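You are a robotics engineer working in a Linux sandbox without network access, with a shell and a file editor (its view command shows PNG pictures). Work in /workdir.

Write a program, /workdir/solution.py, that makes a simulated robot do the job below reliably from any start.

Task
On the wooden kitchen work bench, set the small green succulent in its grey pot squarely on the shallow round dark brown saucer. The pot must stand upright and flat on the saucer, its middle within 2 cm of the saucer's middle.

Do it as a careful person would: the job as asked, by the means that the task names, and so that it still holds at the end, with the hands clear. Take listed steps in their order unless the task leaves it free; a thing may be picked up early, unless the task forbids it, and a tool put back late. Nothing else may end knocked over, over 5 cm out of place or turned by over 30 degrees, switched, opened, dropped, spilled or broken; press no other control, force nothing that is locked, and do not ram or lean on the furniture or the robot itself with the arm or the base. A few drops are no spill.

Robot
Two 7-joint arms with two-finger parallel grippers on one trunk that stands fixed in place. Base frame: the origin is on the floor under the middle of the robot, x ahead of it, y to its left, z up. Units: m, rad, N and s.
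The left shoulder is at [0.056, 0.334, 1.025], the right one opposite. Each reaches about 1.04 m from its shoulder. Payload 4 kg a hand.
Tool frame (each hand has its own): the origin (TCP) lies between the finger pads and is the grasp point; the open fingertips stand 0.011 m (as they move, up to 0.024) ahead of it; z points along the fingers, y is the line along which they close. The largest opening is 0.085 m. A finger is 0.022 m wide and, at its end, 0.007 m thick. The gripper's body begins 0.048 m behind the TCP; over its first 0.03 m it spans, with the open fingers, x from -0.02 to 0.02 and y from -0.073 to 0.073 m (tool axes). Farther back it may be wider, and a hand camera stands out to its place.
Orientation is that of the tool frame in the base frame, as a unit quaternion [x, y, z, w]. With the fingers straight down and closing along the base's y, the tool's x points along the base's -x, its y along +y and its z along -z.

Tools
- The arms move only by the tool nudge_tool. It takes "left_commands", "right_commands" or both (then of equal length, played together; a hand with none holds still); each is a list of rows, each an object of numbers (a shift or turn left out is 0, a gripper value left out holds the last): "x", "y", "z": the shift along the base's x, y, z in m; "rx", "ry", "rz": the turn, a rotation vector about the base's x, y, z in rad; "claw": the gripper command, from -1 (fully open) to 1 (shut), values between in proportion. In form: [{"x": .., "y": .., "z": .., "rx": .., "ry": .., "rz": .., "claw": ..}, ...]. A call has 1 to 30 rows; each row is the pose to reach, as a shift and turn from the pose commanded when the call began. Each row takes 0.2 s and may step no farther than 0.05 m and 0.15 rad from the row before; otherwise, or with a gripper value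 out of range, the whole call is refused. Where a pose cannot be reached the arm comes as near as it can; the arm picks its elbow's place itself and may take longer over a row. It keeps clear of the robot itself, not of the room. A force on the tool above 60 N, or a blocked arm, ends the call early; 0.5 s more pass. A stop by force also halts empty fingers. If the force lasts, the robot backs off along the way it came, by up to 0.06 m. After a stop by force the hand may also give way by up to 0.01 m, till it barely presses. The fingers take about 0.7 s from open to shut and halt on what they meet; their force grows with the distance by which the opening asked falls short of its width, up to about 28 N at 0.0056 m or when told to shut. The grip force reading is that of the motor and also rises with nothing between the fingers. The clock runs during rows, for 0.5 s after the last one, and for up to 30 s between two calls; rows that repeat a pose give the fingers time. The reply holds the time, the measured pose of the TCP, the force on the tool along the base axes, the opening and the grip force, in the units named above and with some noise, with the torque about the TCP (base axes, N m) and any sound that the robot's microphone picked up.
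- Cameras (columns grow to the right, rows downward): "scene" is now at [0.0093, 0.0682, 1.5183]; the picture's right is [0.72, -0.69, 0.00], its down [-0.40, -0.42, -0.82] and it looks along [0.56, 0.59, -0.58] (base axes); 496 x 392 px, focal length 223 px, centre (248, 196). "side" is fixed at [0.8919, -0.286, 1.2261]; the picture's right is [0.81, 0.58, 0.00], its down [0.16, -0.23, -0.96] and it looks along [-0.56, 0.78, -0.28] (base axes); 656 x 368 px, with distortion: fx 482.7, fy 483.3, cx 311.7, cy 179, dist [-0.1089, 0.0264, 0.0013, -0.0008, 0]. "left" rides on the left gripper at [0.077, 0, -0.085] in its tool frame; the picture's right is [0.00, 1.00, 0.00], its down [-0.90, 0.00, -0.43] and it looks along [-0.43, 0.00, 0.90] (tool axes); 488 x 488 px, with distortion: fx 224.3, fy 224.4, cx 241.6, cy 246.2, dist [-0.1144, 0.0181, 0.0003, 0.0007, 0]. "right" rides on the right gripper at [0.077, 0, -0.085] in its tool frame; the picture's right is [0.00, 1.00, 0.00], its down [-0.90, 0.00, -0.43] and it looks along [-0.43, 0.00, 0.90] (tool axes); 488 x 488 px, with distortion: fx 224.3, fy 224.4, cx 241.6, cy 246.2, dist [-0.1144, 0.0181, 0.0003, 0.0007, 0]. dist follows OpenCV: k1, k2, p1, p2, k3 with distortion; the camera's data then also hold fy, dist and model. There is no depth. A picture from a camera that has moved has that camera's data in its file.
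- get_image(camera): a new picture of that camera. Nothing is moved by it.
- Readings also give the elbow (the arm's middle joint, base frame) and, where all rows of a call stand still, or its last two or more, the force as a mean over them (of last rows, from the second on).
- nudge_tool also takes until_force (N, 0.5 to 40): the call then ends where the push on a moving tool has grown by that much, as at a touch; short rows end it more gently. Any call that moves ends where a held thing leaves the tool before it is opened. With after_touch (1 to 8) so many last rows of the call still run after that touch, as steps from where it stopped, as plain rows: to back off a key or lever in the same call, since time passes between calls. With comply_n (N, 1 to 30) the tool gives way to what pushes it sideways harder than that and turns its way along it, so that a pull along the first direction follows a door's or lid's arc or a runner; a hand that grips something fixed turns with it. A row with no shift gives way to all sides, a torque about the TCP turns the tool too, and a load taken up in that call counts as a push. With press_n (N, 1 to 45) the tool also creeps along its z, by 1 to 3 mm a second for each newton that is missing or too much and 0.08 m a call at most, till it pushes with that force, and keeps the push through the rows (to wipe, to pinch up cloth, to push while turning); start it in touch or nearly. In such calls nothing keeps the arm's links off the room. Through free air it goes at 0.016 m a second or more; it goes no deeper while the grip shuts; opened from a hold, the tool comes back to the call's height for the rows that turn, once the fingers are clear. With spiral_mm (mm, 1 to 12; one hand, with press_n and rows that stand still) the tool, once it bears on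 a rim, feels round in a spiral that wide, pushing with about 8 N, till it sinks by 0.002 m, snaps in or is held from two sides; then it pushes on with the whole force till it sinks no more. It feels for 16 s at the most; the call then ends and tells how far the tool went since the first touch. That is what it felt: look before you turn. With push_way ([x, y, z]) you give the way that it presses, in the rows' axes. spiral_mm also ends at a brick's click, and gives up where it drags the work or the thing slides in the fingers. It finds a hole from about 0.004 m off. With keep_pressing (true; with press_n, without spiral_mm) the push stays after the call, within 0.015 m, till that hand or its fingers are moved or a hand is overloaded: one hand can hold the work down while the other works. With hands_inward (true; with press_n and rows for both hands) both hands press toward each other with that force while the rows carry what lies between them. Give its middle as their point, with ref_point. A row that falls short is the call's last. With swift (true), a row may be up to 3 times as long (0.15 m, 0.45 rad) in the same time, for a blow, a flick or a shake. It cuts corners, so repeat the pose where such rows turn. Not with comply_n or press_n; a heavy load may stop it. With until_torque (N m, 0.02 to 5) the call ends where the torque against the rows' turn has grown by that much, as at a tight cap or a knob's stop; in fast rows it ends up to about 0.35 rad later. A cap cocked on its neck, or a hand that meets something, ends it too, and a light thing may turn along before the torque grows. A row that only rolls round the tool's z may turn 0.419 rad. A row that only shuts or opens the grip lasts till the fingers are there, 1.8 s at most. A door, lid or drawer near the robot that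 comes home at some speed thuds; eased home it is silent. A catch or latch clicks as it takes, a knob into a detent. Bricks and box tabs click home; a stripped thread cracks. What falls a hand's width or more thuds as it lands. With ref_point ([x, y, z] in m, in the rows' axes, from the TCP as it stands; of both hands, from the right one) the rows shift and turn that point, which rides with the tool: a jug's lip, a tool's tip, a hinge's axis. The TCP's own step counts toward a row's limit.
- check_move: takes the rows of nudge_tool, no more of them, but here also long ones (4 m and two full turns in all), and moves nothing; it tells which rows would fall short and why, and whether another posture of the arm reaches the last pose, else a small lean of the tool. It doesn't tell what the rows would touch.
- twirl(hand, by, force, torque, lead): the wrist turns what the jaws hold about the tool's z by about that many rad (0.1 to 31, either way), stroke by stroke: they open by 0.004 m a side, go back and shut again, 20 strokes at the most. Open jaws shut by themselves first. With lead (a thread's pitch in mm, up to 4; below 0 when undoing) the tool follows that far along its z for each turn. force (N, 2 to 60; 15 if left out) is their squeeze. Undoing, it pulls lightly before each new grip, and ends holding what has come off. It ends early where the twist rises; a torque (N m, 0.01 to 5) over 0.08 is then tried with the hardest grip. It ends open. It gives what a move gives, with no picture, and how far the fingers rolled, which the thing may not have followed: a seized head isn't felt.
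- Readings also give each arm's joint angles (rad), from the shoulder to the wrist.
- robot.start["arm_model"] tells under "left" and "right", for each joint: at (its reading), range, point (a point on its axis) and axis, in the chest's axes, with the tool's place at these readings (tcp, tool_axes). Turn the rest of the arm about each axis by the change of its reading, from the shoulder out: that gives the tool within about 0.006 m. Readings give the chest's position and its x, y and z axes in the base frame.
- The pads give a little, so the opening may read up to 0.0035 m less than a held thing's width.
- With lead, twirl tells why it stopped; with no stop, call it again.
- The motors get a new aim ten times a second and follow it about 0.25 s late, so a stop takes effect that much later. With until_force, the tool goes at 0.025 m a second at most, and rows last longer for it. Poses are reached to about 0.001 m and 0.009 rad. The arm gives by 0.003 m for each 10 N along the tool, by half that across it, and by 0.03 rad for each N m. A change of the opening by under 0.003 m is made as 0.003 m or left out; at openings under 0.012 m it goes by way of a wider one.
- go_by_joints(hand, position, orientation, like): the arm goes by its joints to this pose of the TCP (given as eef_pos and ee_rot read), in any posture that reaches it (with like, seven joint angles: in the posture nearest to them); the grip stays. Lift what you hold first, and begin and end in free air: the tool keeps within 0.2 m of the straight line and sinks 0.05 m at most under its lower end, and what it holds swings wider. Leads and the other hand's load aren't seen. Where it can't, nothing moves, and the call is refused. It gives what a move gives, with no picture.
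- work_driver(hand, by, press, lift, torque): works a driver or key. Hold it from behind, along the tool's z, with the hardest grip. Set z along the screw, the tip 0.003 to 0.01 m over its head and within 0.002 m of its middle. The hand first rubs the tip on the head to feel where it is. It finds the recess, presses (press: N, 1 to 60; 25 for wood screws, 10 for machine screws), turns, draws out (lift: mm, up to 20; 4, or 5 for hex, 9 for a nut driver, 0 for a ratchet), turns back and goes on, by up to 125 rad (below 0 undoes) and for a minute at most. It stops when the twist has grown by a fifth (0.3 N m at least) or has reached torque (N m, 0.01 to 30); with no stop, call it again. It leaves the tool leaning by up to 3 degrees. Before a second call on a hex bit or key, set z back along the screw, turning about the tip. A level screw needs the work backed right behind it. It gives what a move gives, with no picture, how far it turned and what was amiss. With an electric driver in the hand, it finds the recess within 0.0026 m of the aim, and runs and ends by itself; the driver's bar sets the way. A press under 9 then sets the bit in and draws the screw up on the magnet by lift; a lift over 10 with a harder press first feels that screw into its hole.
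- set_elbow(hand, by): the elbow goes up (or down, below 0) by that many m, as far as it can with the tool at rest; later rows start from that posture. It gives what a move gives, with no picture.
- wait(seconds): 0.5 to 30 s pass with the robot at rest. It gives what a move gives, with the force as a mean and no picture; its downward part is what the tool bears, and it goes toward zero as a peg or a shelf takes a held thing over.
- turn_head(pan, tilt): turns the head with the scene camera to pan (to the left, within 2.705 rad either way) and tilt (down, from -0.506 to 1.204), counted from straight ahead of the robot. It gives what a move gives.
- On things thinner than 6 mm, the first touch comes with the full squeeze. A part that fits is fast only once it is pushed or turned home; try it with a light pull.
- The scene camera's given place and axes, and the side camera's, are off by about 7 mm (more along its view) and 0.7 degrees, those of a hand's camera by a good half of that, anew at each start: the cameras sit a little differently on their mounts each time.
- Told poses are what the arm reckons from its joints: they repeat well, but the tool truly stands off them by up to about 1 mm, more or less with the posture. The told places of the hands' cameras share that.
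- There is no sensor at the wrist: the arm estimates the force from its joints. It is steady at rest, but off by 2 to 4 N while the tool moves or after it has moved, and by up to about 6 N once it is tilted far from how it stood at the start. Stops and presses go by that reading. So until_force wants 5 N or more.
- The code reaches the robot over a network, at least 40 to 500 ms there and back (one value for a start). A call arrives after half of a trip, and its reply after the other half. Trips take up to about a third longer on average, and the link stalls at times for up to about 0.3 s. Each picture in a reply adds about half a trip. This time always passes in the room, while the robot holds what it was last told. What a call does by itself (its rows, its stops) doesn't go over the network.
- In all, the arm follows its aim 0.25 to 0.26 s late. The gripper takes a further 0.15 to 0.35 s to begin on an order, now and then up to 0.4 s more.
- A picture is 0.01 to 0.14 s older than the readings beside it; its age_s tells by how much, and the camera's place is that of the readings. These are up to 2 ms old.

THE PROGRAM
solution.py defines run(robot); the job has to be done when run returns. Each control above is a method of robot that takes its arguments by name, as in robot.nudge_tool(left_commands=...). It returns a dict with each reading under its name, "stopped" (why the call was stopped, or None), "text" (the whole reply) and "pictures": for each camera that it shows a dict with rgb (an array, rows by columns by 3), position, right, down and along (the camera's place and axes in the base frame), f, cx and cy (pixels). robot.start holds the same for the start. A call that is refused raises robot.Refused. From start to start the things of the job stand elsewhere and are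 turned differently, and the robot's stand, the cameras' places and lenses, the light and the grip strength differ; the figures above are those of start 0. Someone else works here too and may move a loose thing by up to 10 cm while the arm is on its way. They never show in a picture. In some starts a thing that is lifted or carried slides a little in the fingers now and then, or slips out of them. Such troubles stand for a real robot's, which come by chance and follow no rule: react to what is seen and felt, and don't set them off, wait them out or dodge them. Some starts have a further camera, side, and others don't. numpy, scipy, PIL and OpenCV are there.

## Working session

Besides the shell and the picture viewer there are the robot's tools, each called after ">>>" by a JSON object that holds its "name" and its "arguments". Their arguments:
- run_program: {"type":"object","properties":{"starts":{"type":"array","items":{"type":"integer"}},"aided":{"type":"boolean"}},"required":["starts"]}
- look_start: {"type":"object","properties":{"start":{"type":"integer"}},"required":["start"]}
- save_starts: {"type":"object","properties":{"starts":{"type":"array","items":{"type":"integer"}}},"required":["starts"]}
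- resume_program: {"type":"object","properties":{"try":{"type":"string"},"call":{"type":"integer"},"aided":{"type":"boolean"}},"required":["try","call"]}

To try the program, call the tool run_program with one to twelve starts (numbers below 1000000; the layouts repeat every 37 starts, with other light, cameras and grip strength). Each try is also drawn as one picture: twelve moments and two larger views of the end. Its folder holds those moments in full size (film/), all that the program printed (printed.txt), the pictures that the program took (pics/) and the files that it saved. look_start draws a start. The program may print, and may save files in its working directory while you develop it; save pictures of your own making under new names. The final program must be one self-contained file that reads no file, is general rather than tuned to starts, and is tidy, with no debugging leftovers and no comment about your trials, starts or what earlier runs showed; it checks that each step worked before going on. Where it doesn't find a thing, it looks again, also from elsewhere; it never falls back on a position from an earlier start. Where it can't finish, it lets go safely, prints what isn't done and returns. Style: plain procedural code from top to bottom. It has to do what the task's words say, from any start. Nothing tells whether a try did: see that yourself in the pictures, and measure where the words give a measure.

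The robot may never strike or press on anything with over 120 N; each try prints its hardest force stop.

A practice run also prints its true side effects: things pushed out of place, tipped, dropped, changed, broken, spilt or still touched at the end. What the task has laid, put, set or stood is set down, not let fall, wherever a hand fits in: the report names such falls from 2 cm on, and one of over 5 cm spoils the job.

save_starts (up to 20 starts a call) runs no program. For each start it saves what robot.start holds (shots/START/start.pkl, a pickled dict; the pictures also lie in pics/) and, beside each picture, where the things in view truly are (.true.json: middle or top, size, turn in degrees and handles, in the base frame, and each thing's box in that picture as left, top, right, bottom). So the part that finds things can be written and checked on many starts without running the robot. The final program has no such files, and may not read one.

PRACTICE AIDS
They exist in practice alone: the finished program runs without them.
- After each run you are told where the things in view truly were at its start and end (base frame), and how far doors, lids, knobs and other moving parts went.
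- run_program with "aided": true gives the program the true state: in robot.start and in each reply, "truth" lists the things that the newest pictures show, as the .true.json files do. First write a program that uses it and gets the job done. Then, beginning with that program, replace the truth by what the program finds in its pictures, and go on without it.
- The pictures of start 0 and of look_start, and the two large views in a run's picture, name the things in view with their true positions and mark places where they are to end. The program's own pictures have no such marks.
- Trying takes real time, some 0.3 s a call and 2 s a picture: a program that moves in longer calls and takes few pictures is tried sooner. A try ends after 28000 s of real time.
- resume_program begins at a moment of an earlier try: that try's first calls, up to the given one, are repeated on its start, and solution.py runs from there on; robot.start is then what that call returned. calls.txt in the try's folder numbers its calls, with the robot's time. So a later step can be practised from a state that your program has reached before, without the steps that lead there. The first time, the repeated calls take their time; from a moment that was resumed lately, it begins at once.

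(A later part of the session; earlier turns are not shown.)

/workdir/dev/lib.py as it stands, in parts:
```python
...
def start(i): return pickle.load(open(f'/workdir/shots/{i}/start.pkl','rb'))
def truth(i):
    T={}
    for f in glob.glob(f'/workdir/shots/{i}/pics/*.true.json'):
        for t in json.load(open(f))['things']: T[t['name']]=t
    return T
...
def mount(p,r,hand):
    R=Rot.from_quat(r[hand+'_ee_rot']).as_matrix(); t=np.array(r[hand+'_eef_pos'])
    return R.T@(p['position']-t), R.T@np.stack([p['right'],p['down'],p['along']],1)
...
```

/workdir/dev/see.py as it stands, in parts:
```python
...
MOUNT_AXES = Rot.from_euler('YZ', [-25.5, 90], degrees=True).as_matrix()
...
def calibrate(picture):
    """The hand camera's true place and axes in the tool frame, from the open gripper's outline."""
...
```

```bash
cd /workdir && for f in t2 t3 t4 t6 t7 t8 t9; do echo "#### $f"; cat dev/$f.py; done; tail -n 40 runs/005_start3/printed.txt; ls runs/005_start3
```

```text
#### t2
import sys,time; sys.path.insert(0,'/workdir/dev')
from lib import *
import see
from see import *
np.set_printoptions(precision=2,suppress=True)
def draw(view,box=None,k=4):
    pix,edge,miss=view['debug'][:3]
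    c=pix.mean(0); h=int(max(np.ptp(pix,axis=0))/2*1.25+8); x0,y0=int(c[0]-h),int(c[1]-h); k=480/(2*h)
    M=np.array([[k,0,-x0*k],[0,k,-y0*k]]); im=cv2.warpAffine(np.clip(view['colour']+view['hidden'][...,None]*[0,0,40],0,255).astype(np.uint8),M,(480,480),flags=cv2.INTER_CUBIC)
    for u in pix: cv2.circle(im,tuple(np.round((u-[x0,y0])*k).astype(int)),1,(0,0,255),-1)
    for u,m in zip(edge,miss): cv2.circle(im,tuple(np.round((u-[x0,y0])*k).astype(int)),1,(0,255,255) if abs(m)<.8 else (255,0,255),-1)
    return im
def leaves(view):
    t=view['tones']; return np.maximum(view['hidden'],cv2.dilate(((t[...,1]>0.17)&(t[...,1]>t[...,2]+0.05)).astype(np.float32),np.ones((3,3))))
if __name__=='__main__':
    L=logs(); data=[]
    for i,l in L.items():
        mt=calibrate(l[1]['pic'])
        for e in l:
            if e['cam']=='left' and e['tag'] in('app0.11','app0.035','lookout') or (e['tag'] in('out','out2') and i not in(3,17)):
                v,tcp,turn=hand_view(e['pic'],mt); v['hidden']=leaves(v)
                data.append((i,e['tag'],v,np.r_[e['pot']['centre'][:2],0.8555 if 'out' in e['tag'][:3] else 0.85],e['dish'] and np.r_[e['dish']['centre'][:2],0.85]))
    for rnd in range(4):
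        obs=[]; tiles=[]
        for i,tag,v,P,D in data:
            pose,hits,n=fit_outline(v,pot_outline,np.r_[P,0,0,0],[.001,.001,.0005,1e-3,1e-3,1e-6],lattice(0.001,0.001))
            if rnd==3: print(i,tag,1e3*(pose[:3]-P),hits,n)
            tiles.append(draw(v)); obs.append((v,P)+v['debug'][1:])
        def F(q):
            W=np.poly1d(q[:4]); out=[]
            for j,(v,P,edge,miss,pts,nrm) in enumerate(obs):
                mouth=np.abs(pts[:,2]-see.POT_MOUTH[0])<1e-7; a=np.arctan2(pts[:,1],pts[:,0])
                z=np.where(mouth,q[4],pts[:,2]); r=np.where(mouth,q[5],W(z)); d=q[6+3*j:9+3*j]
                out+=[((project(v,rings(z,r,a)[0]+P+d)-edge)*nrm).sum(1)/0.5,d/0.0005]
            return np.concatenate(out)
        c=np.r_[np.zeros(4),see.POT_WALL.coeffs][-4:]
        s=least_squares(F,np.r_[c,see.POT_MOUTH,np.zeros(3*len(obs))],loss='cauchy',x_scale=np.r_[10,1,.03,.001,.001,.001,np.full(3*len(obs),.001)],max_nfev=12)
        see.POT_WALL=np.poly1d(s.x[:4]); see.POT_MOUTH=s.x[4:6]
        print([float('%.5g'%a) for a in s.x[:6]],1e3*see.POT_WALL(np.arange(0,0.07,0.008)))
    sheet(tiles[:16],4,'/tmp/a.png')
#### t3
import sys,time; sys.path.insert(0,'/workdir/dev')
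from t2 import *
L=logs(); data=[]
for i,l in L.items():
    mt=calibrate(l[1]['pic'])
    for e in l:
        if e['cam']=='left' and e['dish'] and (e['tag'] in('lookout','app0.11') or i not in (3,17) and e['tag'] in('out','out2','carry','lift')):
            v,tcp,turn=hand_view(e['pic'],mt); D=np.r_[e['dish']['centre'][:2],0.85]
            u=project(v,D)
            if u.min()>0 and u.max()<488: data.append((i,e['tag'],v,D))
for rnd in range(3):
    obs=[]; tiles=[]
    for i,tag,v,D in data:
        pose,hits,n=fit_outline(v,saucer_outline,np.r_[D,0,0,0],[.003,.003,.0005,1e-3,1e-3,1e-6],lattice(0.002,0.001))
        if rnd==2: print(i,tag,1e3*(pose[:3]-D),hits,n)
        tiles.append(draw(v))
        if hits>45: obs.append((v,D,i)+v['debug'][1:])
    ids=sorted(L)
    def F(q):
        out=[]
        for j,(v,P,i,edge,miss,pts,nrm) in enumerate(obs):
            a=np.arctan2(pts[:,1],pts[:,0]); k=ids.index(i); d=q[2+3*k:5+3*k]
            out+=[((project(v,rings(q[0],q[1],a)[0]+P+d)-edge)*nrm).sum(1)/0.5]
        return np.concatenate(out+[q[2:]/0.0003])
    s=least_squares(F,np.r_[see.SAUCER_RIM,np.zeros(3*len(ids))],loss='cauchy',x_scale=.001); see.SAUCER_RIM=s.x[:2]; print(1e3*s.x)
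sheet(tiles[:20],5,'/tmp/a.png')
#### t4
import sys,time; sys.path.insert(0,'/workdir/dev')
from t2 import *
L=logs(); rng=np.random.default_rng(0); tiles=[]
for i,l in L.items():
    if i in(3,17): continue
    mt=calibrate(l[1]['pic'])
    for e in l:
        if e['cam']=='left' and e['tag'] in('hover','hover2','down','carry','out','out2'):
            v,tcp,turn=hand_view(e['pic'],mt); D=np.r_[e['dish']['centre'][:2],0.85]
            u=np.r_[turn[:2,2],0]; u/=np.linalg.norm(u)
            foot=tcp+0.006*u-[0,0,0.035] if 'out' not in e['tag'] else D+[0,0,.0055]
            v=without_pot(v,foot); out=[]
            for k in range(6):
                g=D+np.r_[rng.uniform(-.015,.015,2),0]
                pose,hits,n=fit_outline(v,saucer_outline,'dark' if e['tag'] in('hover','hover2','down') else 'red',np.r_[g,0,0,0],[.02,.02,.0005,1e-3,1e-3,1e-6],lattice(0.024,0.0015))
                out.append(np.r_[1e3*(pose[:3]-D),hits,n])
            out=np.array(out); print(i,f"{e['tag']:7s}",np.median(out,0),'spread',np.ptp(out,axis=0), 'rel',1e3*(pose[:2]-foot[:2]),1e3*(D[:2]-e['pot']['centre'][:2]))
            if e['tag'] in('hover','carry','down'): tiles.append(draw(v))
sheet(tiles[:15],3,'/tmp/a.png')
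#### t6
import sys,time; sys.path.insert(0,'/workdir/dev')
from t2 import *
def second(v,step):
    s=v['score'].copy(); b=np.unravel_index(np.argmax(s),s.shape); k=int(0.1/step); s[max(0,b[0]-k):b[0]+k,max(0,b[1]-k):b[1]+k]=0; return s.max()
def test(name,v,P,D,c,reach,step):
    out=f'{name:14s}'; t0=time.time()
    for f,T in((pot_likeness,P),(saucer_likeness,D)):
        if T is None: continue
        p,s=search(v,f,c if c is not None else np.r_[T[:2]+[.03,-.02],.85],reach,step); out+=f' | {str(np.round(1e3*(p[:2]-T[:2]))):16s} {s:.2f} ({second(v,step):.2f})'
    print(out,round(time.time()-t0,1))
if __name__=='__main__':
  for i in range(20):
    st=start(i); T=truth(i); test(str(i),make_view(st['pictures']['scene']),np.array(T['succulent']['centre']),np.array(T['small dish']['centre']),np.array([.4,0,.85]),1.0,.008)
  for i,l in logs().items():
    mt=calibrate(l[1]['pic'])
    for e in l:
        P=e['pot'] and np.array(e['pot']['centre']); D=e['dish'] and np.array(e['dish']['centre'])
        if e['tag'] in('survey',): test(f"{i}{e['tag']}",make_view(e['pic']),P,D,np.array([.4,0,.85]),1.0,.008)
        elif e['tag'] in('lookout','app0.11','app0.035','out2'): test(f"{i}{e['tag']}",hand_view(e['pic'],mt)[0],P,D,None,.2,.004)
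#### t7
import sys,time; sys.path.insert(0,'/workdir/dev')
from t2 import *
L=logs(); tiles=[]
def one(name,pic,mt,P):
    v,tcp,turn=hand_view(pic,mt); v['hidden']=leaves(v)
    u=np.r_[turn[:2,2],0]; u/=np.linalg.norm(u); B=np.stack([u,np.cross(UP,u),UP])
    pose,hits,n=fit_outline(v,pot_outline,'any',np.r_[P,0,0,0],[.01,.01,.003,.07,.07,1e-6],lattice(0.012,0.0015))
    print(f'{name:14s}','foot',1e3*B@(pose[:3]-P),'tilt',np.degrees(B@pose[3:])[:2],hits,n); return v
for i,l in L.items():
    mt=calibrate(l[1]['pic'])
    for e in l:
        if e['tag'] in('app0.11','app0.035') or e['tag'] in('out','out2') and i not in(3,17):
            one(f"{i}{e['tag']}",e['pic'],mt,np.r_[e['pot']['centre'][:2],e['pot']['foot_top_z'][0]])
#### t8
import sys,time; sys.path.insert(0,'/workdir/dev')
from t2 import *
L=logs()
for i,l in L.items():
    mt=calibrate(l[1]['pic']); ref=None
    for e in l:
        if e['cam']=='left' and e['tag'] in('shut','lift','hover','hover2','down','carry'):
            v,tcp,turn=hand_view(e['pic'],mt)
            u=np.r_[turn[:2,2],0]; u/=np.linalg.norm(u); w=np.cross(UP,u); B=np.stack([u,w,UP]); c=np.array(e['pot']['centre'])
            if e['tag']=='shut':
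                v['hidden']=leaves(v); foot=tcp+0.006*u; foot[2]=.85
                pose,hits,n=fit_outline(v,pot_outline,'any',np.r_[foot,0,0,0],[.005,.005,.0005,1e-3,1e-3,1e-6],np.outer(np.arange(-6,12,.5)*1e-3,u))
                ref=(v,pose,B,B@(c-tcp)); print(i,'shut',1e3*B@(pose[:3]-tcp),hits,n,'true',1e3*ref[3]); continue
            t0=time.time(); q=slide_since(ref[0],v,ref[1]); 
            if q is not None:
                mid=lambda p:p[:3]+Rot.from_rotvec(p[3:]).apply([0,0,.0525])
                s=f"foot {1e3*ref[2]@(q[:3]-ref[1][:3])} mid {1e3*ref[2]@(mid(q)-mid(ref[1]))} tilt {np.degrees(ref[2]@q[3:])}"
            else: s='None'
            print('  ',f"{e['tag']:7s}",s,np.array(v['dbg']),'true',1e3*(B@(c-tcp)-ref[3]),e['pot']['tilt'],round(time.time()-t0,2))
#### t9
import sys,time; sys.path.insert(0,'/workdir/dev')
from t2 import *
L=logs()
def tex_hp(s):
    def f(view):
        b=np.log(view['colour'][...,1]+12); return np.clip(128+300*(b-cv2.GaussianBlur(b,(0,0),s)),0,255).astype(np.uint8)
    return f
def tex_edge(view):
    b=np.log(view['colour'][...,1]+12); g=np.hypot(cv2.Sobel(b,-1,1,0),cv2.Sobel(b,-1,0,1)); return (255*np.tanh(g/0.5)).astype(np.uint8)
def tex_leaf(view): return (255*cv2.GaussianBlur(leafy(np.moveaxis(view['tones'],-1,0)),(0,0),1)).astype(np.uint8)
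for name,f in(('hp8',tex_hp(8)),('hp2',tex_hp(2)),('edge',tex_edge)):
  see.leaf_texture=f; out=[]
  for i,l in L.items():
    if i in(3,17): continue
    mt=calibrate(l[1]['pic']); ref=None
    for e in l:
        if e['cam']=='left' and e['tag'] in('shut','lift','hover','down','carry'):
            v,tcp,turn=hand_view(e['pic'],mt)
            u=np.r_[turn[:2,2],0]; u/=np.linalg.norm(u); w=np.cross(UP,u); B=np.stack([u,w,UP])
            if e['tag']=='shut':
                foot=tcp+0.006*u; foot[2]=.85; ref=(v,np.r_[foot,0,0,0],B); continue
            q=slide_since(ref[0],v,ref[1]); out.append(np.r_[1e3*ref[2]@(q[:3]-ref[1][:3]),np.degrees(ref[2]@q[3:]),v['dbg'][1:]] if q is not None else np.full(8,np.nan))
  out=np.array(out); print(name,'rms',np.sqrt(np.nanmean(out**2,0)),'max',np.nanmax(abs(out),0),np.isnan(out[:,0]).sum())
parked
survey   t=  7.5 pot ([0.472, 0.648, 0.902], 74.0, 0, 0.85) rel [-103.1 -339.7  278.7] dish ([0.605, 0.464, 0.86], 0) F [-0.5, -0.5, 0.3] gap 0.0853 0.1  
yaw -3.0000000000000004 -21.0
[-1.79  0.3  -0.29  2.07  1.91 -1.24 -0.84] 0.00026590365154614343
lookout  t= 17.8 pot ([0.472, 0.648, 0.902], 74.0, 0, 0.85) rel [-128.9    0.9  181.9] dish ([0.605, 0.464, 0.86], 0) F [3.3, -0.5, -1.5] gap 0.0853 0.1  
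[-1.726, 0.29, -0.211, 2.07, 1.899, -1.262, -0.838]
app0.11  t= 21.1 pot ([0.472, 0.648, 0.902], 74.0, 0, 0.85) rel [ -9.8  -0.7 133. ] dish ([0.605, 0.464, 0.86], 0) F [2.9, 1.2, 0.9] gap 0.0853 0.1  
app0.035 t= 23.8 pot ([0.472, 0.648, 0.902], 74.0, 0, 0.85) rel [41.  -0.2 53.8] dish ([0.605, 0.464, 0.86], 0) F [2.8, 0.1, 0.7] gap 0.0853 0.0  
in       t= 27.4 pot ([0.472, 0.648, 0.902], 74.0, 0, 0.85) rel [18.1  0.  -0.8] dish ([0.605, 0.464, 0.86], 0) F [3.6, -0.7, -2.3] gap 0.0853 0.0  
[-1.461, 0.859, -0.319, 2.162, 1.37, -0.922, -0.096]
shut     t= 29.9 pot ([0.472, 0.648, 0.903], 75.0, 0, 0.85) rel [18.6 -0.2 -0.9] dish ([0.605, 0.464, 0.86], 0) F [3.2, -0.3, -0.9] gap 0.0813 40.7  
lift     t= 32.0 pot ([0.473, 0.648, 0.908], 76.0, 0, 0.856) rel [-1.3 -0.3  8.3] dish ([0.605, 0.464, 0.86], 0) F [1.7, 1.3, -3.3] gap 0.0813 39.4  
carry    t= 34.4 pot ([0.534, 0.566, 0.909], 68.0, 0, 0.857) rel [-1.5 -0.9  8.7] dish ([0.605, 0.464, 0.86], 0) F [3.3, 1.6, -1.8] gap 0.0813 40.2  
hover    t= 37.2 pot ([0.605, 0.466, 0.909], 58.0, 0, 0.856) rel [-0.7 -1.   8.3] dish ([0.648, 0.389, 0.86], 0) F [-0.3, 3.5, -2.5] gap 0.0813 39.4  
hover    t= 39.5 pot ([0.651, 0.387, 0.907], 51.0, 3, 0.852) rel [-2.9  0.   8.9] dish ([0.645, 0.3, 0.86], 0) F [1.7, 3.2, -2.9] gap 0.0808 38.8  
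hover    t= 44.0 pot ([0.646, 0.301, 0.907], 107.0, 3, 0.852) rel [-3.  -0.3  9.7] dish ([0.62, 0.215, 0.86], 0) F [3.4, 0.9, -5.5] gap 0.0808 38.5  
[0.386, 0.761, -0.134, 2.112, -1.108, -1.131, 0.305]
hover2   t= 46.1 pot ([0.62, 0.216, 0.906], 108.0, 3, 0.851) rel [-3.  -0.4 10.2] dish ([0.593, 0.129, 0.86], 0) F [2.7, -1.1, -3.8] gap 0.0808 39.0  
hoverS   t= 46.1 pot ([0.62, 0.215, 0.907], 108.0, 3, 0.852) rel [-2.3  0.5  9.3] dish ([0.593, 0.129, 0.86], 0) F [2.7, -1.1, -3.8] gap 0.0808 39.0  
down     t= 48.7 pot ([0.62, 0.215, 0.904], 108.0, 3, 0.849) rel [-3.2  0.2  8.9] dish ([0.593, 0.129, 0.86], 0) F [3.1, 1.7, 0.2] gap 0.0808 38.3 stopped in row 5 (left hand): the force on the tool changed by as much 
open     t= 50.3 pot ([0.618, 0.215, 0.902], 107.0, 0, 0.85) rel [-5.7 -0.8  8.1] dish ([0.593, 0.129, 0.86], 0) F [2.2, 1.6, 1.0] gap 0.0853 0.1  
out      t= 53.3 pot ([0.618, 0.215, 0.902], 107.0, 0, 0.85) rel [17.5 -1.  64.1] dish ([0.593, 0.129, 0.86], 0) F [1.5, 0.5, 0.2] gap 0.0853 0.0  
out2     t= 55.4 pot ([0.618, 0.215, 0.902], 107.0, 0, 0.85) rel [-19.6  -0.4 132.8] dish ([0.593, 0.129, 0.86], 0) F [0.9, 0.3, 0.4] gap 0.0853 0.0  
calls.txt
film
film.png
log.pkl
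pics
printed.txt
solution.py
```

View /workdir/start0/pics/000_scene.png

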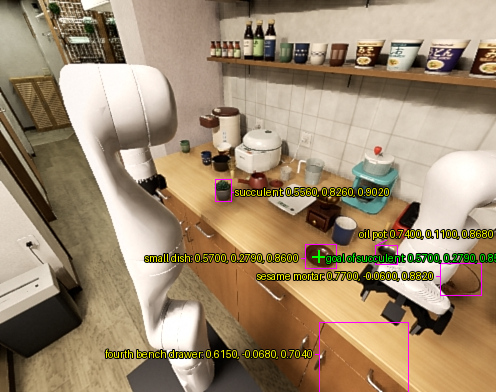

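```bash
cd /workdir && cat > /tmp/ls.py <<'E'
import sys; sys.path.insert(0,'/workdir/dev')
from lib import *
for i in range(20):
    st=start(i); T=truth(i); P=np.array(T['succulent']['centre']); D=np.array(T['small dish']['centre'])
    sh=np.array([.056,.334]); 
    f=lambda c:(round(float(np.linalg.norm(c[:2]-sh)),2),int(np.degrees(np.arctan2(*(c[:2]-sh)[::-1]))))
    print(i,P[:2],f(P),D[:2],f(D),'d',round(float(np.linalg.norm((P-D)[:2])),2),np.array(st['left_eef_pos']),np.array(st['right_eef_pos']),st['head pan, tilt'],list(st['pictures']))
st=start(0)
print(st.keys()); print(st['arm_model']['left'])
E
python3 /tmp/ls.py; cat runs/005_start3/calls.txt | head -30
```

```text
0 [0.56 0.83] (0.7, 44) [0.57 0.28] (0.52, -6) d 0.55 [0.17 0.66 1.06] [0.37 0.04 1.06] [0.808, 0.618] ['scene', 'right', 'left', 'side']
1 [0.53 0.68] (0.59, 35) [0.5  0.41] (0.45, 9) d 0.27 [0.3  0.45 1.09] [0.37 0.04 1.1 ] [0.62, 0.737] ['scene', 'right', 'left', 'side']
2 [0.96 0.18] (0.92, -9) [ 0.65 -0.21] (0.8, -42) d 0.49 [0.43 0.17 1.1 ] [ 0.41 -0.2   1.14] [0.016, 0.562] ['scene', 'right', 'left', 'side']
3 [0.47 0.65] (0.52, 37) [0.6  0.46] (0.56, 13) d 0.23 [0.35 0.41 1.17] [0.37 0.03 1.12] [0.642, 0.873] ['scene', 'right', 'left', 'side']
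4 [0.94 0.1 ] (0.91, -14) [ 0.68 -0.14] (0.78, -36) d 0.35 [0.44 0.14 1.11] [ 0.41 -0.21  1.15] [-0.316, 0.572] ['scene', 'right', 'left', 'side']
5 [0.99 0.19] (0.94, -8) [ 0.73 -0.08] (0.79, -31) d 0.37 [0.42 0.18 1.15] [ 0.35 -0.13  1.16] [-0.017, 0.703] ['scene', 'right', 'left', 'side']
6 [0.91 0.16] (0.87, -11) [ 0.73 -0.15] (0.83, -35) d 0.36 [0.42 0.19 1.08] [ 0.42 -0.19  1.1 ] [-0.148, 0.578] ['scene', 'right', 'left', 'side']
7 [0.97 0.06] (0.95, -16) [ 0.79 -0.01] (0.8, -25) d 0.2 [0.4  0.23 1.13] [ 0.41 -0.2   1.16] [-0.044, 0.806] ['scene', 'right', 'left', 'side']
8 [0.95 0.12] (0.92, -13) [ 0.59 -0.18] (0.75, -43) d 0.46 [0.44 0.12 1.06] [ 0.34 -0.16  1.18] [-0.017, 0.819] ['scene', 'right', 'left', 'side']
9 [1.01 0.21] (0.96, -7) [ 0.73 -0.17] (0.84, -36) d 0.47 [0.42 0.19 1.11] [ 0.35 -0.14  1.15] [-0.091, 0.663] ['scene', 'right', 'left', 'side']
10 [0.8  0.05] (0.8, -21) [ 0.64 -0.18] (0.78, -41) d 0.27 [0.43 0.15 1.1 ] [ 0.4  -0.23  1.14] [0.103, 0.761] ['scene', 'right', 'left', 'side']
11 [ 0.75 -0.05] (0.79, -28) [ 0.61 -0.21] (0.78, -44) d 0.22 [0.44 0.13 1.08] [ 0.37 -0.27  1.15] [0.054, 0.906] ['scene', 'right', 'left', 'side']
12 [0.44 0.49] (0.42, 22) [0.51 0.34] (0.46, 0) d 0.17 [0.36 0.53 1.1 ] [0.38 0.02 1.1 ] [0.721, 0.784] ['scene', 'right', 'left', 'side']
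13 [ 0.82 -0.09] (0.87, -28) [ 0.64 -0.17] (0.77, -40) d 0.2 [0.45 0.09 1.12] [ 0.45 -0.3   1.1 ] [-0.021, 0.66] ['scene', 'right', 'left', 'side']
14 [0.89 0.04] (0.88, -19) [ 0.7  -0.15] (0.81, -36) d 0.27 [0.42 0.19 1.16] [ 0.41 -0.22  1.12] [-0.131, 0.857] ['scene', 'right', 'left', 'side']
15 [ 0.9  -0.02] (0.91, -22) [ 0.7  -0.14] (0.8, -35) d 0.22 [0.36 0.12 1.18] [ 0.34 -0.16  1.18] [0.218, 0.771] ['scene', 'right', 'left', 'side']
16 [0.83 0.08] (0.81, -18) [ 0.84 -0.09] (0.89, -28) d 0.17 [0.44 0.15 1.09] [ 0.44 -0.14  1.08] [0.269, 0.642] ['scene', 'right', 'left', 'side']
17 [0.65 0.8 ] (0.76, 38) [0.56 0.28] (0.51, -5) d 0.53 [0.17 0.66 1.14] [0.37 0.04 1.06] [0.759, 0.632] ['scene', 'right', 'left', 'side']
18 [0.81 0.26] (0.75, -5) [ 0.8  -0.21] (0.92, -36) d 0.47 [0.42 0.19 1.11] [ 0.36 -0.11  1.14] [0.182, 0.679] ['scene', 'right', 'left', 'side']
19 [0.84 0.09] (0.82, -17) [ 0.59 -0.12] (0.7, -40) d 0.33 [0.36 0.11 1.19] [ 0.35 -0.14  1.17] [-0.311, 0.974] ['scene', 'right', 'left', 'side']
dict_keys(['stopped', 'text', 'clock', 'left_eef_pos', 'left_ee_rot', 'left_ft_force', 'left_wrist_torque', 'left_finger_gap', 'left_finger_force', 'left_joint angles', 'left_elbow', 'right_eef_pos', 'right_ee_rot', 'right_ft_force', 'right_wrist_torque', 'right_finger_gap', 'right_finger_force', 'right_joint angles', 'right_elbow', 'chest position', 'chest axes', 'head pan, tilt', 'pictures', 'arm_model'])
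{'at': [-0.76376, 0.10315, 0.56025, 1.7174, -0.05603, 1.3371, -1.80764], 'range': [[-3.05433, 3.05433], [-2.19911, 2.19911], [-3.05433, 3.05433], [0.03491, 2.53073], [-3.05433, 3.05433], [-2.04204, 2.04204], [-3.05433, 3.05433]], 'point': [[0.06, 0.33, -0.1284], [0.0563, 0.3339, 0.0], [0.0675, 0.3535, 0.2093], [0.0893, 0.3669, 0.4182], [0.1429, 0.5624, 0.3696], [0.1672, 0.6626, 0.345], [0.1673, 0.6625, 0.1776]], 'axis': [[0.0, 0.0, -1.0], [-0.6917, 0.7222, 0.0], [0.0743, 0.0712, 0.9947], [-0.9677, 0.2462, 0.0547], [0.2276, 0.9458, -0.2316], [-0.9722, 0.234, 0.0003], [-0.0003, -0.0001, -1.0]], 'slides': [False, False, False, False, False, False, False], 'tcp': [0.1673, 0.6625, 0.0355], 'tool_axes': [[-1.0, -0.0006, 0.0003], [-0.0006, 1.0, -0.0001], [-0.0003, -0.0001, -1.0]]}
1 5.8 s nudge_tool
2 7.5 s turn_head
3 7.7 s get_image
4 17.8 s go_by_joints
5 18.2 s get_image
6 21.1 s nudge_tool
7 21.4 s get_image
8 23.8 s nudge_tool
9 24.1 s get_image
10 27.4 s nudge_tool
11 27.7 s get_image
12 29.9 s nudge_tool
13 30.2 s get_image
14 32.0 s nudge_tool
15 32.2 s get_image
16 34.4 s nudge_tool
17 34.7 s get_image
18 37.2 s nudge_tool
19 37.5 s get_image
20 39.5 s nudge_tool
21 39.9 s get_image
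22 44.0 s nudge_tool
23 44.4 s get_image
24 46.1 s nudge_tool
25 46.4 s get_image
26 46.8 s get_image
27 48.7 s nudge_tool
28 49.0 s get_image
29 50.3 s nudge_tool
30 53.3 s nudge_tool
```

View /workdir/runs/005_start0/film.png

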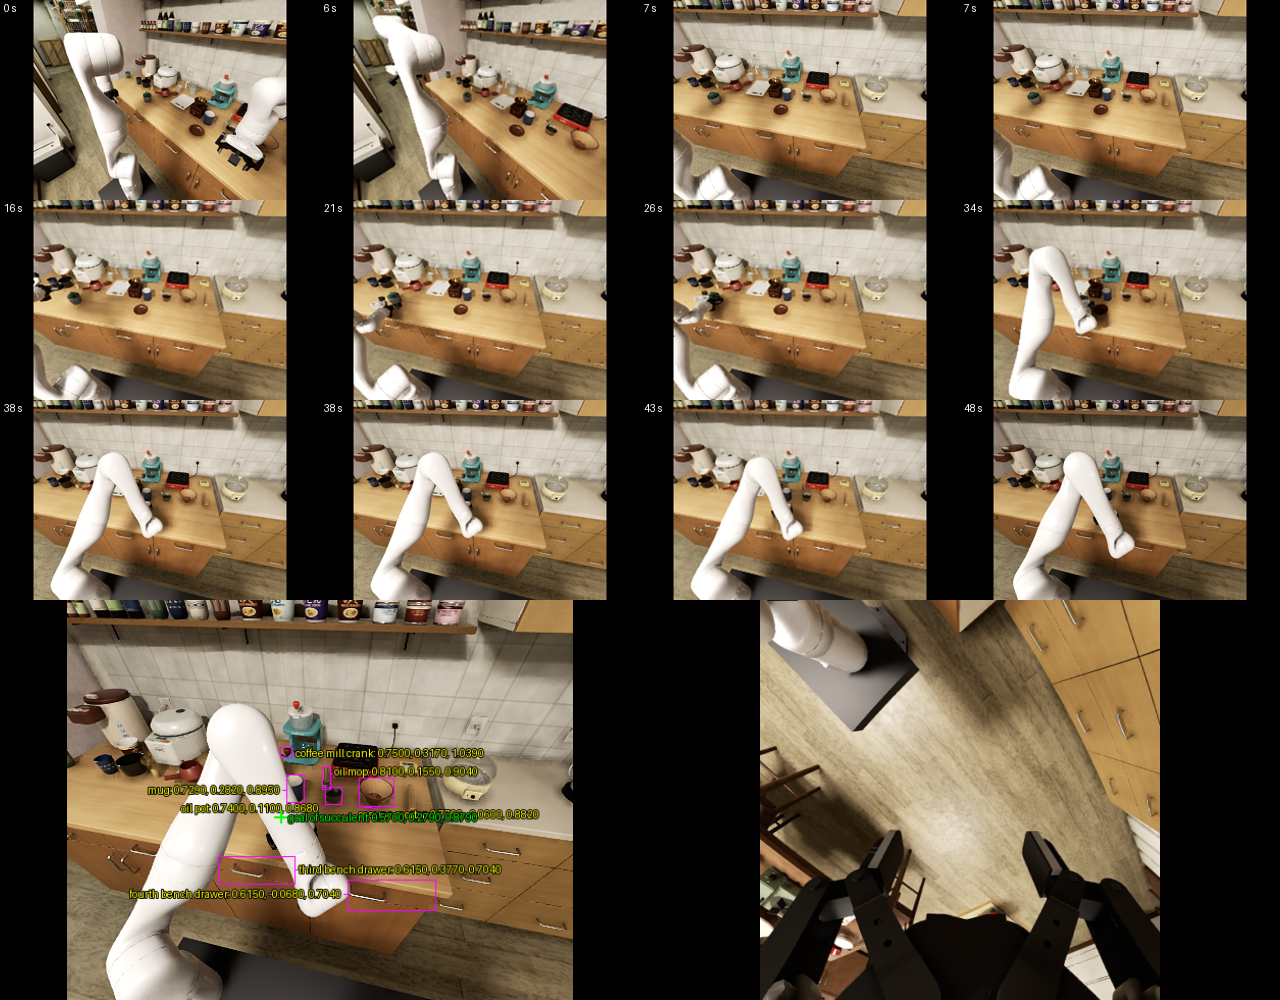

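```bash
cd /workdir && cat > /tmp/m.py <<'E'
import sys; sys.path.insert(0,'/workdir/dev')
from lib import *
from see import *
for i in range(20):
    st=start(i); o=[]
    for h in('left','right'):
        p,A=mount(st['pictures'][h],st,h); c=calibrate(st['pictures'][h])
        o.append(f"{1e3*p} {np.degrees(Rot.from_matrix(A@MOUNT_AXES.T).magnitude()):.2f} hits {c[2]} f {st['pictures'][h]['f']:.0f}")
    print(i,*o,st['chest position'],st['pictures']['scene']['rgb'].shape,round(st['pictures']['scene']['f']))
E
python3 /tmp/m.py; python3 dev/t4.py
```

```text
0 [ 77.    0.7 -83.8] 0.12 hits 142 f 224 [ 76.93  -0.23 -83.95] 0.12 hits 146 f 224 [0.0001, 0.0, 1.0248] (392, 496, 3) 223
1 [ 76.1   0.  -84.3] 0.12 hits 141 f 224 [ 76.8   -0.15 -84.  ] 0.08 hits 155 f 224 [0.0002, -0.0, 1.0248] (392, 496, 3) 212
2 [ 76.6  -1.2 -83.6] 0.07 hits 148 f 224 [ 77.13   0.37 -83.95] 0.10 hits 147 f 224 [-0.0, -0.0001, 1.0248] (392, 496, 3) 186
3 [ 76.4  -0.4 -84.2] 0.13 hits 152 f 224 [ 76.9   0.4 -84.2] 0.16 hits 155 f 224 [-0.0002, 0.0, 1.0248] (392, 496, 3) 241
4 [ 76.47   0.82 -83.95] 0.13 hits 156 f 224 [ 75.1  -0.3 -80.2] 0.08 hits 145 f 224 [-0.0001, 0.0001, 1.025] (392, 496, 3) 222
5 [ 77.8    0.26 -84.2 ] 0.11 hits 155 f 224 [ 76.5  -0.1 -83.9] 0.04 hits 145 f 224 [-0.0, 0.0001, 1.0247] (392, 496, 3) 238
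6 [ 77.6    0.26 -84.  ] 0.07 hits 154 f 224 [ 76.7  -0.1 -83.9] 0.13 hits 153 f 224 [0.0001, -0.0001, 1.0248] (392, 496, 3) 217
7 [ 76.2    0.25 -84.  ] 0.07 hits 156 f 224 [ 77.    0.3 -84. ] 0.13 hits 143 f 224 [-0.0002, 0.0, 1.025] (392, 496, 3) 226
8 [ 76.43   0.82 -83.95] 0.10 hits 156 f 224 [ 76.9  -0.5 -84.2] 0.12 hits 149 f 224 [-0.0001, -0.0002, 1.0248] (392, 496, 3) 186
9 [ 76.1  -0.6 -83.5] 0.14 hits 157 f 224 [ 77.2   -0.25 -83.7 ] 0.14 hits 153 f 224 [0.0002, -0.0001, 1.0248] (392, 496, 3) 241
10 [ 76.44   0.98 -83.56] 0.16 hits 148 f 224 [ 76.63  -0.5  -83.85] 0.12 hits 148 f 224 [-0.0, -0.0, 1.0249] (392, 496, 3) 189
11 [ 76.1   -0.25 -83.9 ] 0.07 hits 145 f 224 [ 77.03  -0.08 -84.15] 0.10 hits 142 f 224 [0.0, 0.0001, 1.0247] (392, 496, 3) 207
12 [ 76.53   0.8  -84.15] 0.04 hits 128 f 224 [ 77.   -0.2 -84.2] 0.03 hits 148 f 224 [0.0, 0.0001, 1.0248] (392, 496, 3) 208
13 [ 76.9   1.  -84. ] 0.15 hits 155 f 224 [ 76.83  -0.05 -83.95] 0.11 hits 135 f 224 [0.0, 0.0001, 1.0248] (392, 496, 3) 188
14 [ 77.4   0.4 -83.8] 0.10 hits 148 f 224 [ 76.4    0.15 -83.4 ] 0.04 hits 138 f 224 [-0.0, 0.0, 1.0249] (392, 496, 3) 253
15 [ 76.1    0.55 -83.8 ] 0.10 hits 152 f 224 [ 77.2   0.  -83.9] 0.08 hits 152 f 224 [-0.0, 0.0001, 1.025] (392, 496, 3) 195
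16 [ 76.2   0.5 -84.1] 0.07 hits 141 f 224 [ 76.8  -0.4 -83.8] 0.08 hits 145 f 224 [-0.0, 0.0002, 1.0247] (392, 496, 3) 195
17 [ 77.3    0.96 -83.8 ] 0.14 hits 147 f 224 [ 76.7  -0.2 -83.8] 0.09 hits 149 f 224 [-0.0001, -0.0001, 1.0247] (392, 496, 3) 215
18 [ 76.5   -1.11 -84.  ] 0.04 hits 148 f 224 [ 76.8   0.4 -83.8] 0.09 hits 145 f 224 [-0.0001, -0.0002, 1.0247] (392, 496, 3) 201
19 [ 76.4   -0.75 -84.  ] 0.06 hits 149 f 224 [ 77.    0.2 -84. ] 0.04 hits 146 f 224 [0.0001, 0.0002, 1.0248] (392, 496, 3) 194
0 carry   [-0.01  1.54 -0.    6.   10.  ] spread [0.67 1.57 0.02 2.   4.  ] rel [   3.79 -124.19] [   4. -124.]
0 hover   [ 0.27  1.54 -0.12 13.   13.  ] spread [0. 0. 0. 0. 0.] rel [0.93 1.46] [0. 0.]
0 hover2  [ 0.09  0.32  0.03 11.   12.  ] spread [0.51 2.54 0.26 1.   2.  ] rel [ 0.29 -1.6 ] [0. 0.]
0 down    [ 0.71  1.31 -0.15 15.   15.  ] spread [0.44 2.51 0.4  6.   2.  ] rel [1.15 0.99] [0. 0.]
0 out     [ 0.6   1.24 -0.07 65.   69.  ] spread [0.   0.   0.01 0.   0.  ] rel [0.6  1.24] [0. 0.]
0 out2    [ 1.2   1.66  0.16 59.   72.  ] spread [0.03 0.01 0.02 2.   0.  ] rel [1.18 1.67] [0. 0.]
1 carry   [ 1.13 -0.98 -0.09 49.   49.  ] spread [0.   0.01 0.01 0.   0.  ] rel [ -13.32 -125.65] [ -15. -125.]
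1 hover   [ 1.3  -1.08 -0.02 15.   15.  ] spread [0.01 0.   0.   0.   0.  ] rel [ 1.07 -1.23] [-1.  0.]
1 hover2  [ 0.92 -1.05 -0.13 16.   16.  ] spread [0.01 0.01 0.02 1.   1.  ] rel [ 1.65 -0.98] [0. 0.]
1 down    [ 1.22 -1.41 -0.1  16.   16.  ] spread [0.01 0.   0.   0.   0.  ] rel [ 1.47 -1.47] [0. 0.]
1 out     [ 0.69 -1.02 -0.27 50.   70.  ] spread [0.01 0.01 0.01 2.   0.  ] rel [ 0.69 -1.02] [0. 0.]
1 out2    [ 0.68 -1.42 -0.06 61.   73.  ] spread [0.01 0.01 0.01 0.   0.  ] rel [ 0.68 -1.43] [0. 0.]
13 carry   [-9.71  7.88  0.    0.    0.  ] spread [12.16 16.35  0.    0.    0.  ] rel [-120.52  -45.69] [-114.  -51.]
13 hover   [ 0.71  0.28 -0.29 18.   18.  ] spread [0.01 0.01 0.   0.   0.  ] rel [ 0.89 -1.39] [ 0. -1.]
13 hover2  [ 0.69  0.08 -0.16 18.   18.  ] spread [0. 0. 0. 0. 0.] rel [ 0.48 -0.56] [0. 0.]
13 down    [ 0.79  0.02 -0.32 16.   16.  ] spread [0. 0. 0. 0. 0.] rel [ 0.73 -0.58] [0. 0.]
13 out     [ 0.46  0.27 -0.36 65.   71.  ] spread [0.01 0.01 0.01 0.   0.  ] rel [0.46 0.27] [0. 0.]
13 out2    [ 0.47  0.51 -0.   71.   74.  ] spread [0.01 0.01 0.02 0.   0.  ] rel [0.47 0.51] [0. 0.]
18 carry   [ 1.41 -1.2   0.2  53.   53.  ] spread [0.   0.01 0.01 0.   0.  ] rel [   2.4  -125.81] [   0. -125.]
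18 hover   [ 1.36 -2.07 -0.13 15.   15.  ] spread [0.01 0.   0.   0.   0.  ] rel [ 1.75 -0.15] [0. 2.]
18 hover2  [ 0.62  1.74  0.13  8.   17.  ] spread [0.84 3.43 0.22 7.   1.  ] rel [1.47 1.13] [ 0. -1.]
18 down    [ 0.76 -1.76 -0.22 17.   18.  ] spread [0. 0. 0. 0. 0.] rel [ 1.9 -1.6] [0. 0.]
18 out     [ 0.64 -1.12 -0.29 49.   70.  ] spread [0.03 0.03 0.01 1.   0.  ] rel [ 0.64 -1.11] [0. 0.]
18 out2    [ 1.24 -2.23 -0.13 58.   73.  ] spread [0.02 0.04 0.01 2.   0.  ] rel [ 1.23 -2.23] [0. 0.]
9 carry   [ 2.01 -0.71  0.02 25.   26.  ] spread [0.02 0.03 0.02 0.   0.  ] rel [ -73.25 -101.1 ] [ -75. -101.]
9 hover   [ 1.97 -1.09 -0.27 17.   17.  ] spread [0.01 0.01 0.   0.   0.  ] rel [ 1.8 -0.9] [0. 0.]
9 hover2  [ 1.96 -1.12 -0.22 17.   17.  ] spread [0.01 0.01 0.   0.   0.  ] rel [ 1.68 -1.01] [0. 0.]
9 down    [ 1.95 -0.44 -0.26 16.   16.  ] spread [0.01 0.   0.01 0.   0.  ] rel [ 1.44 -0.71] [0. 0.]
9 out     [ 2.11 -0.44  0.01 69.   70.  ] spread [0.   0.   0.01 0.   0.  ] rel [ 2.11 -0.44] [0. 0.]
9 out2    [ 2.55 -0.66  0.09 72.   72.  ] spread [0.01 0.01 0.01 0.   0.  ] rel [ 2.56 -0.66] [0. 0.]
```

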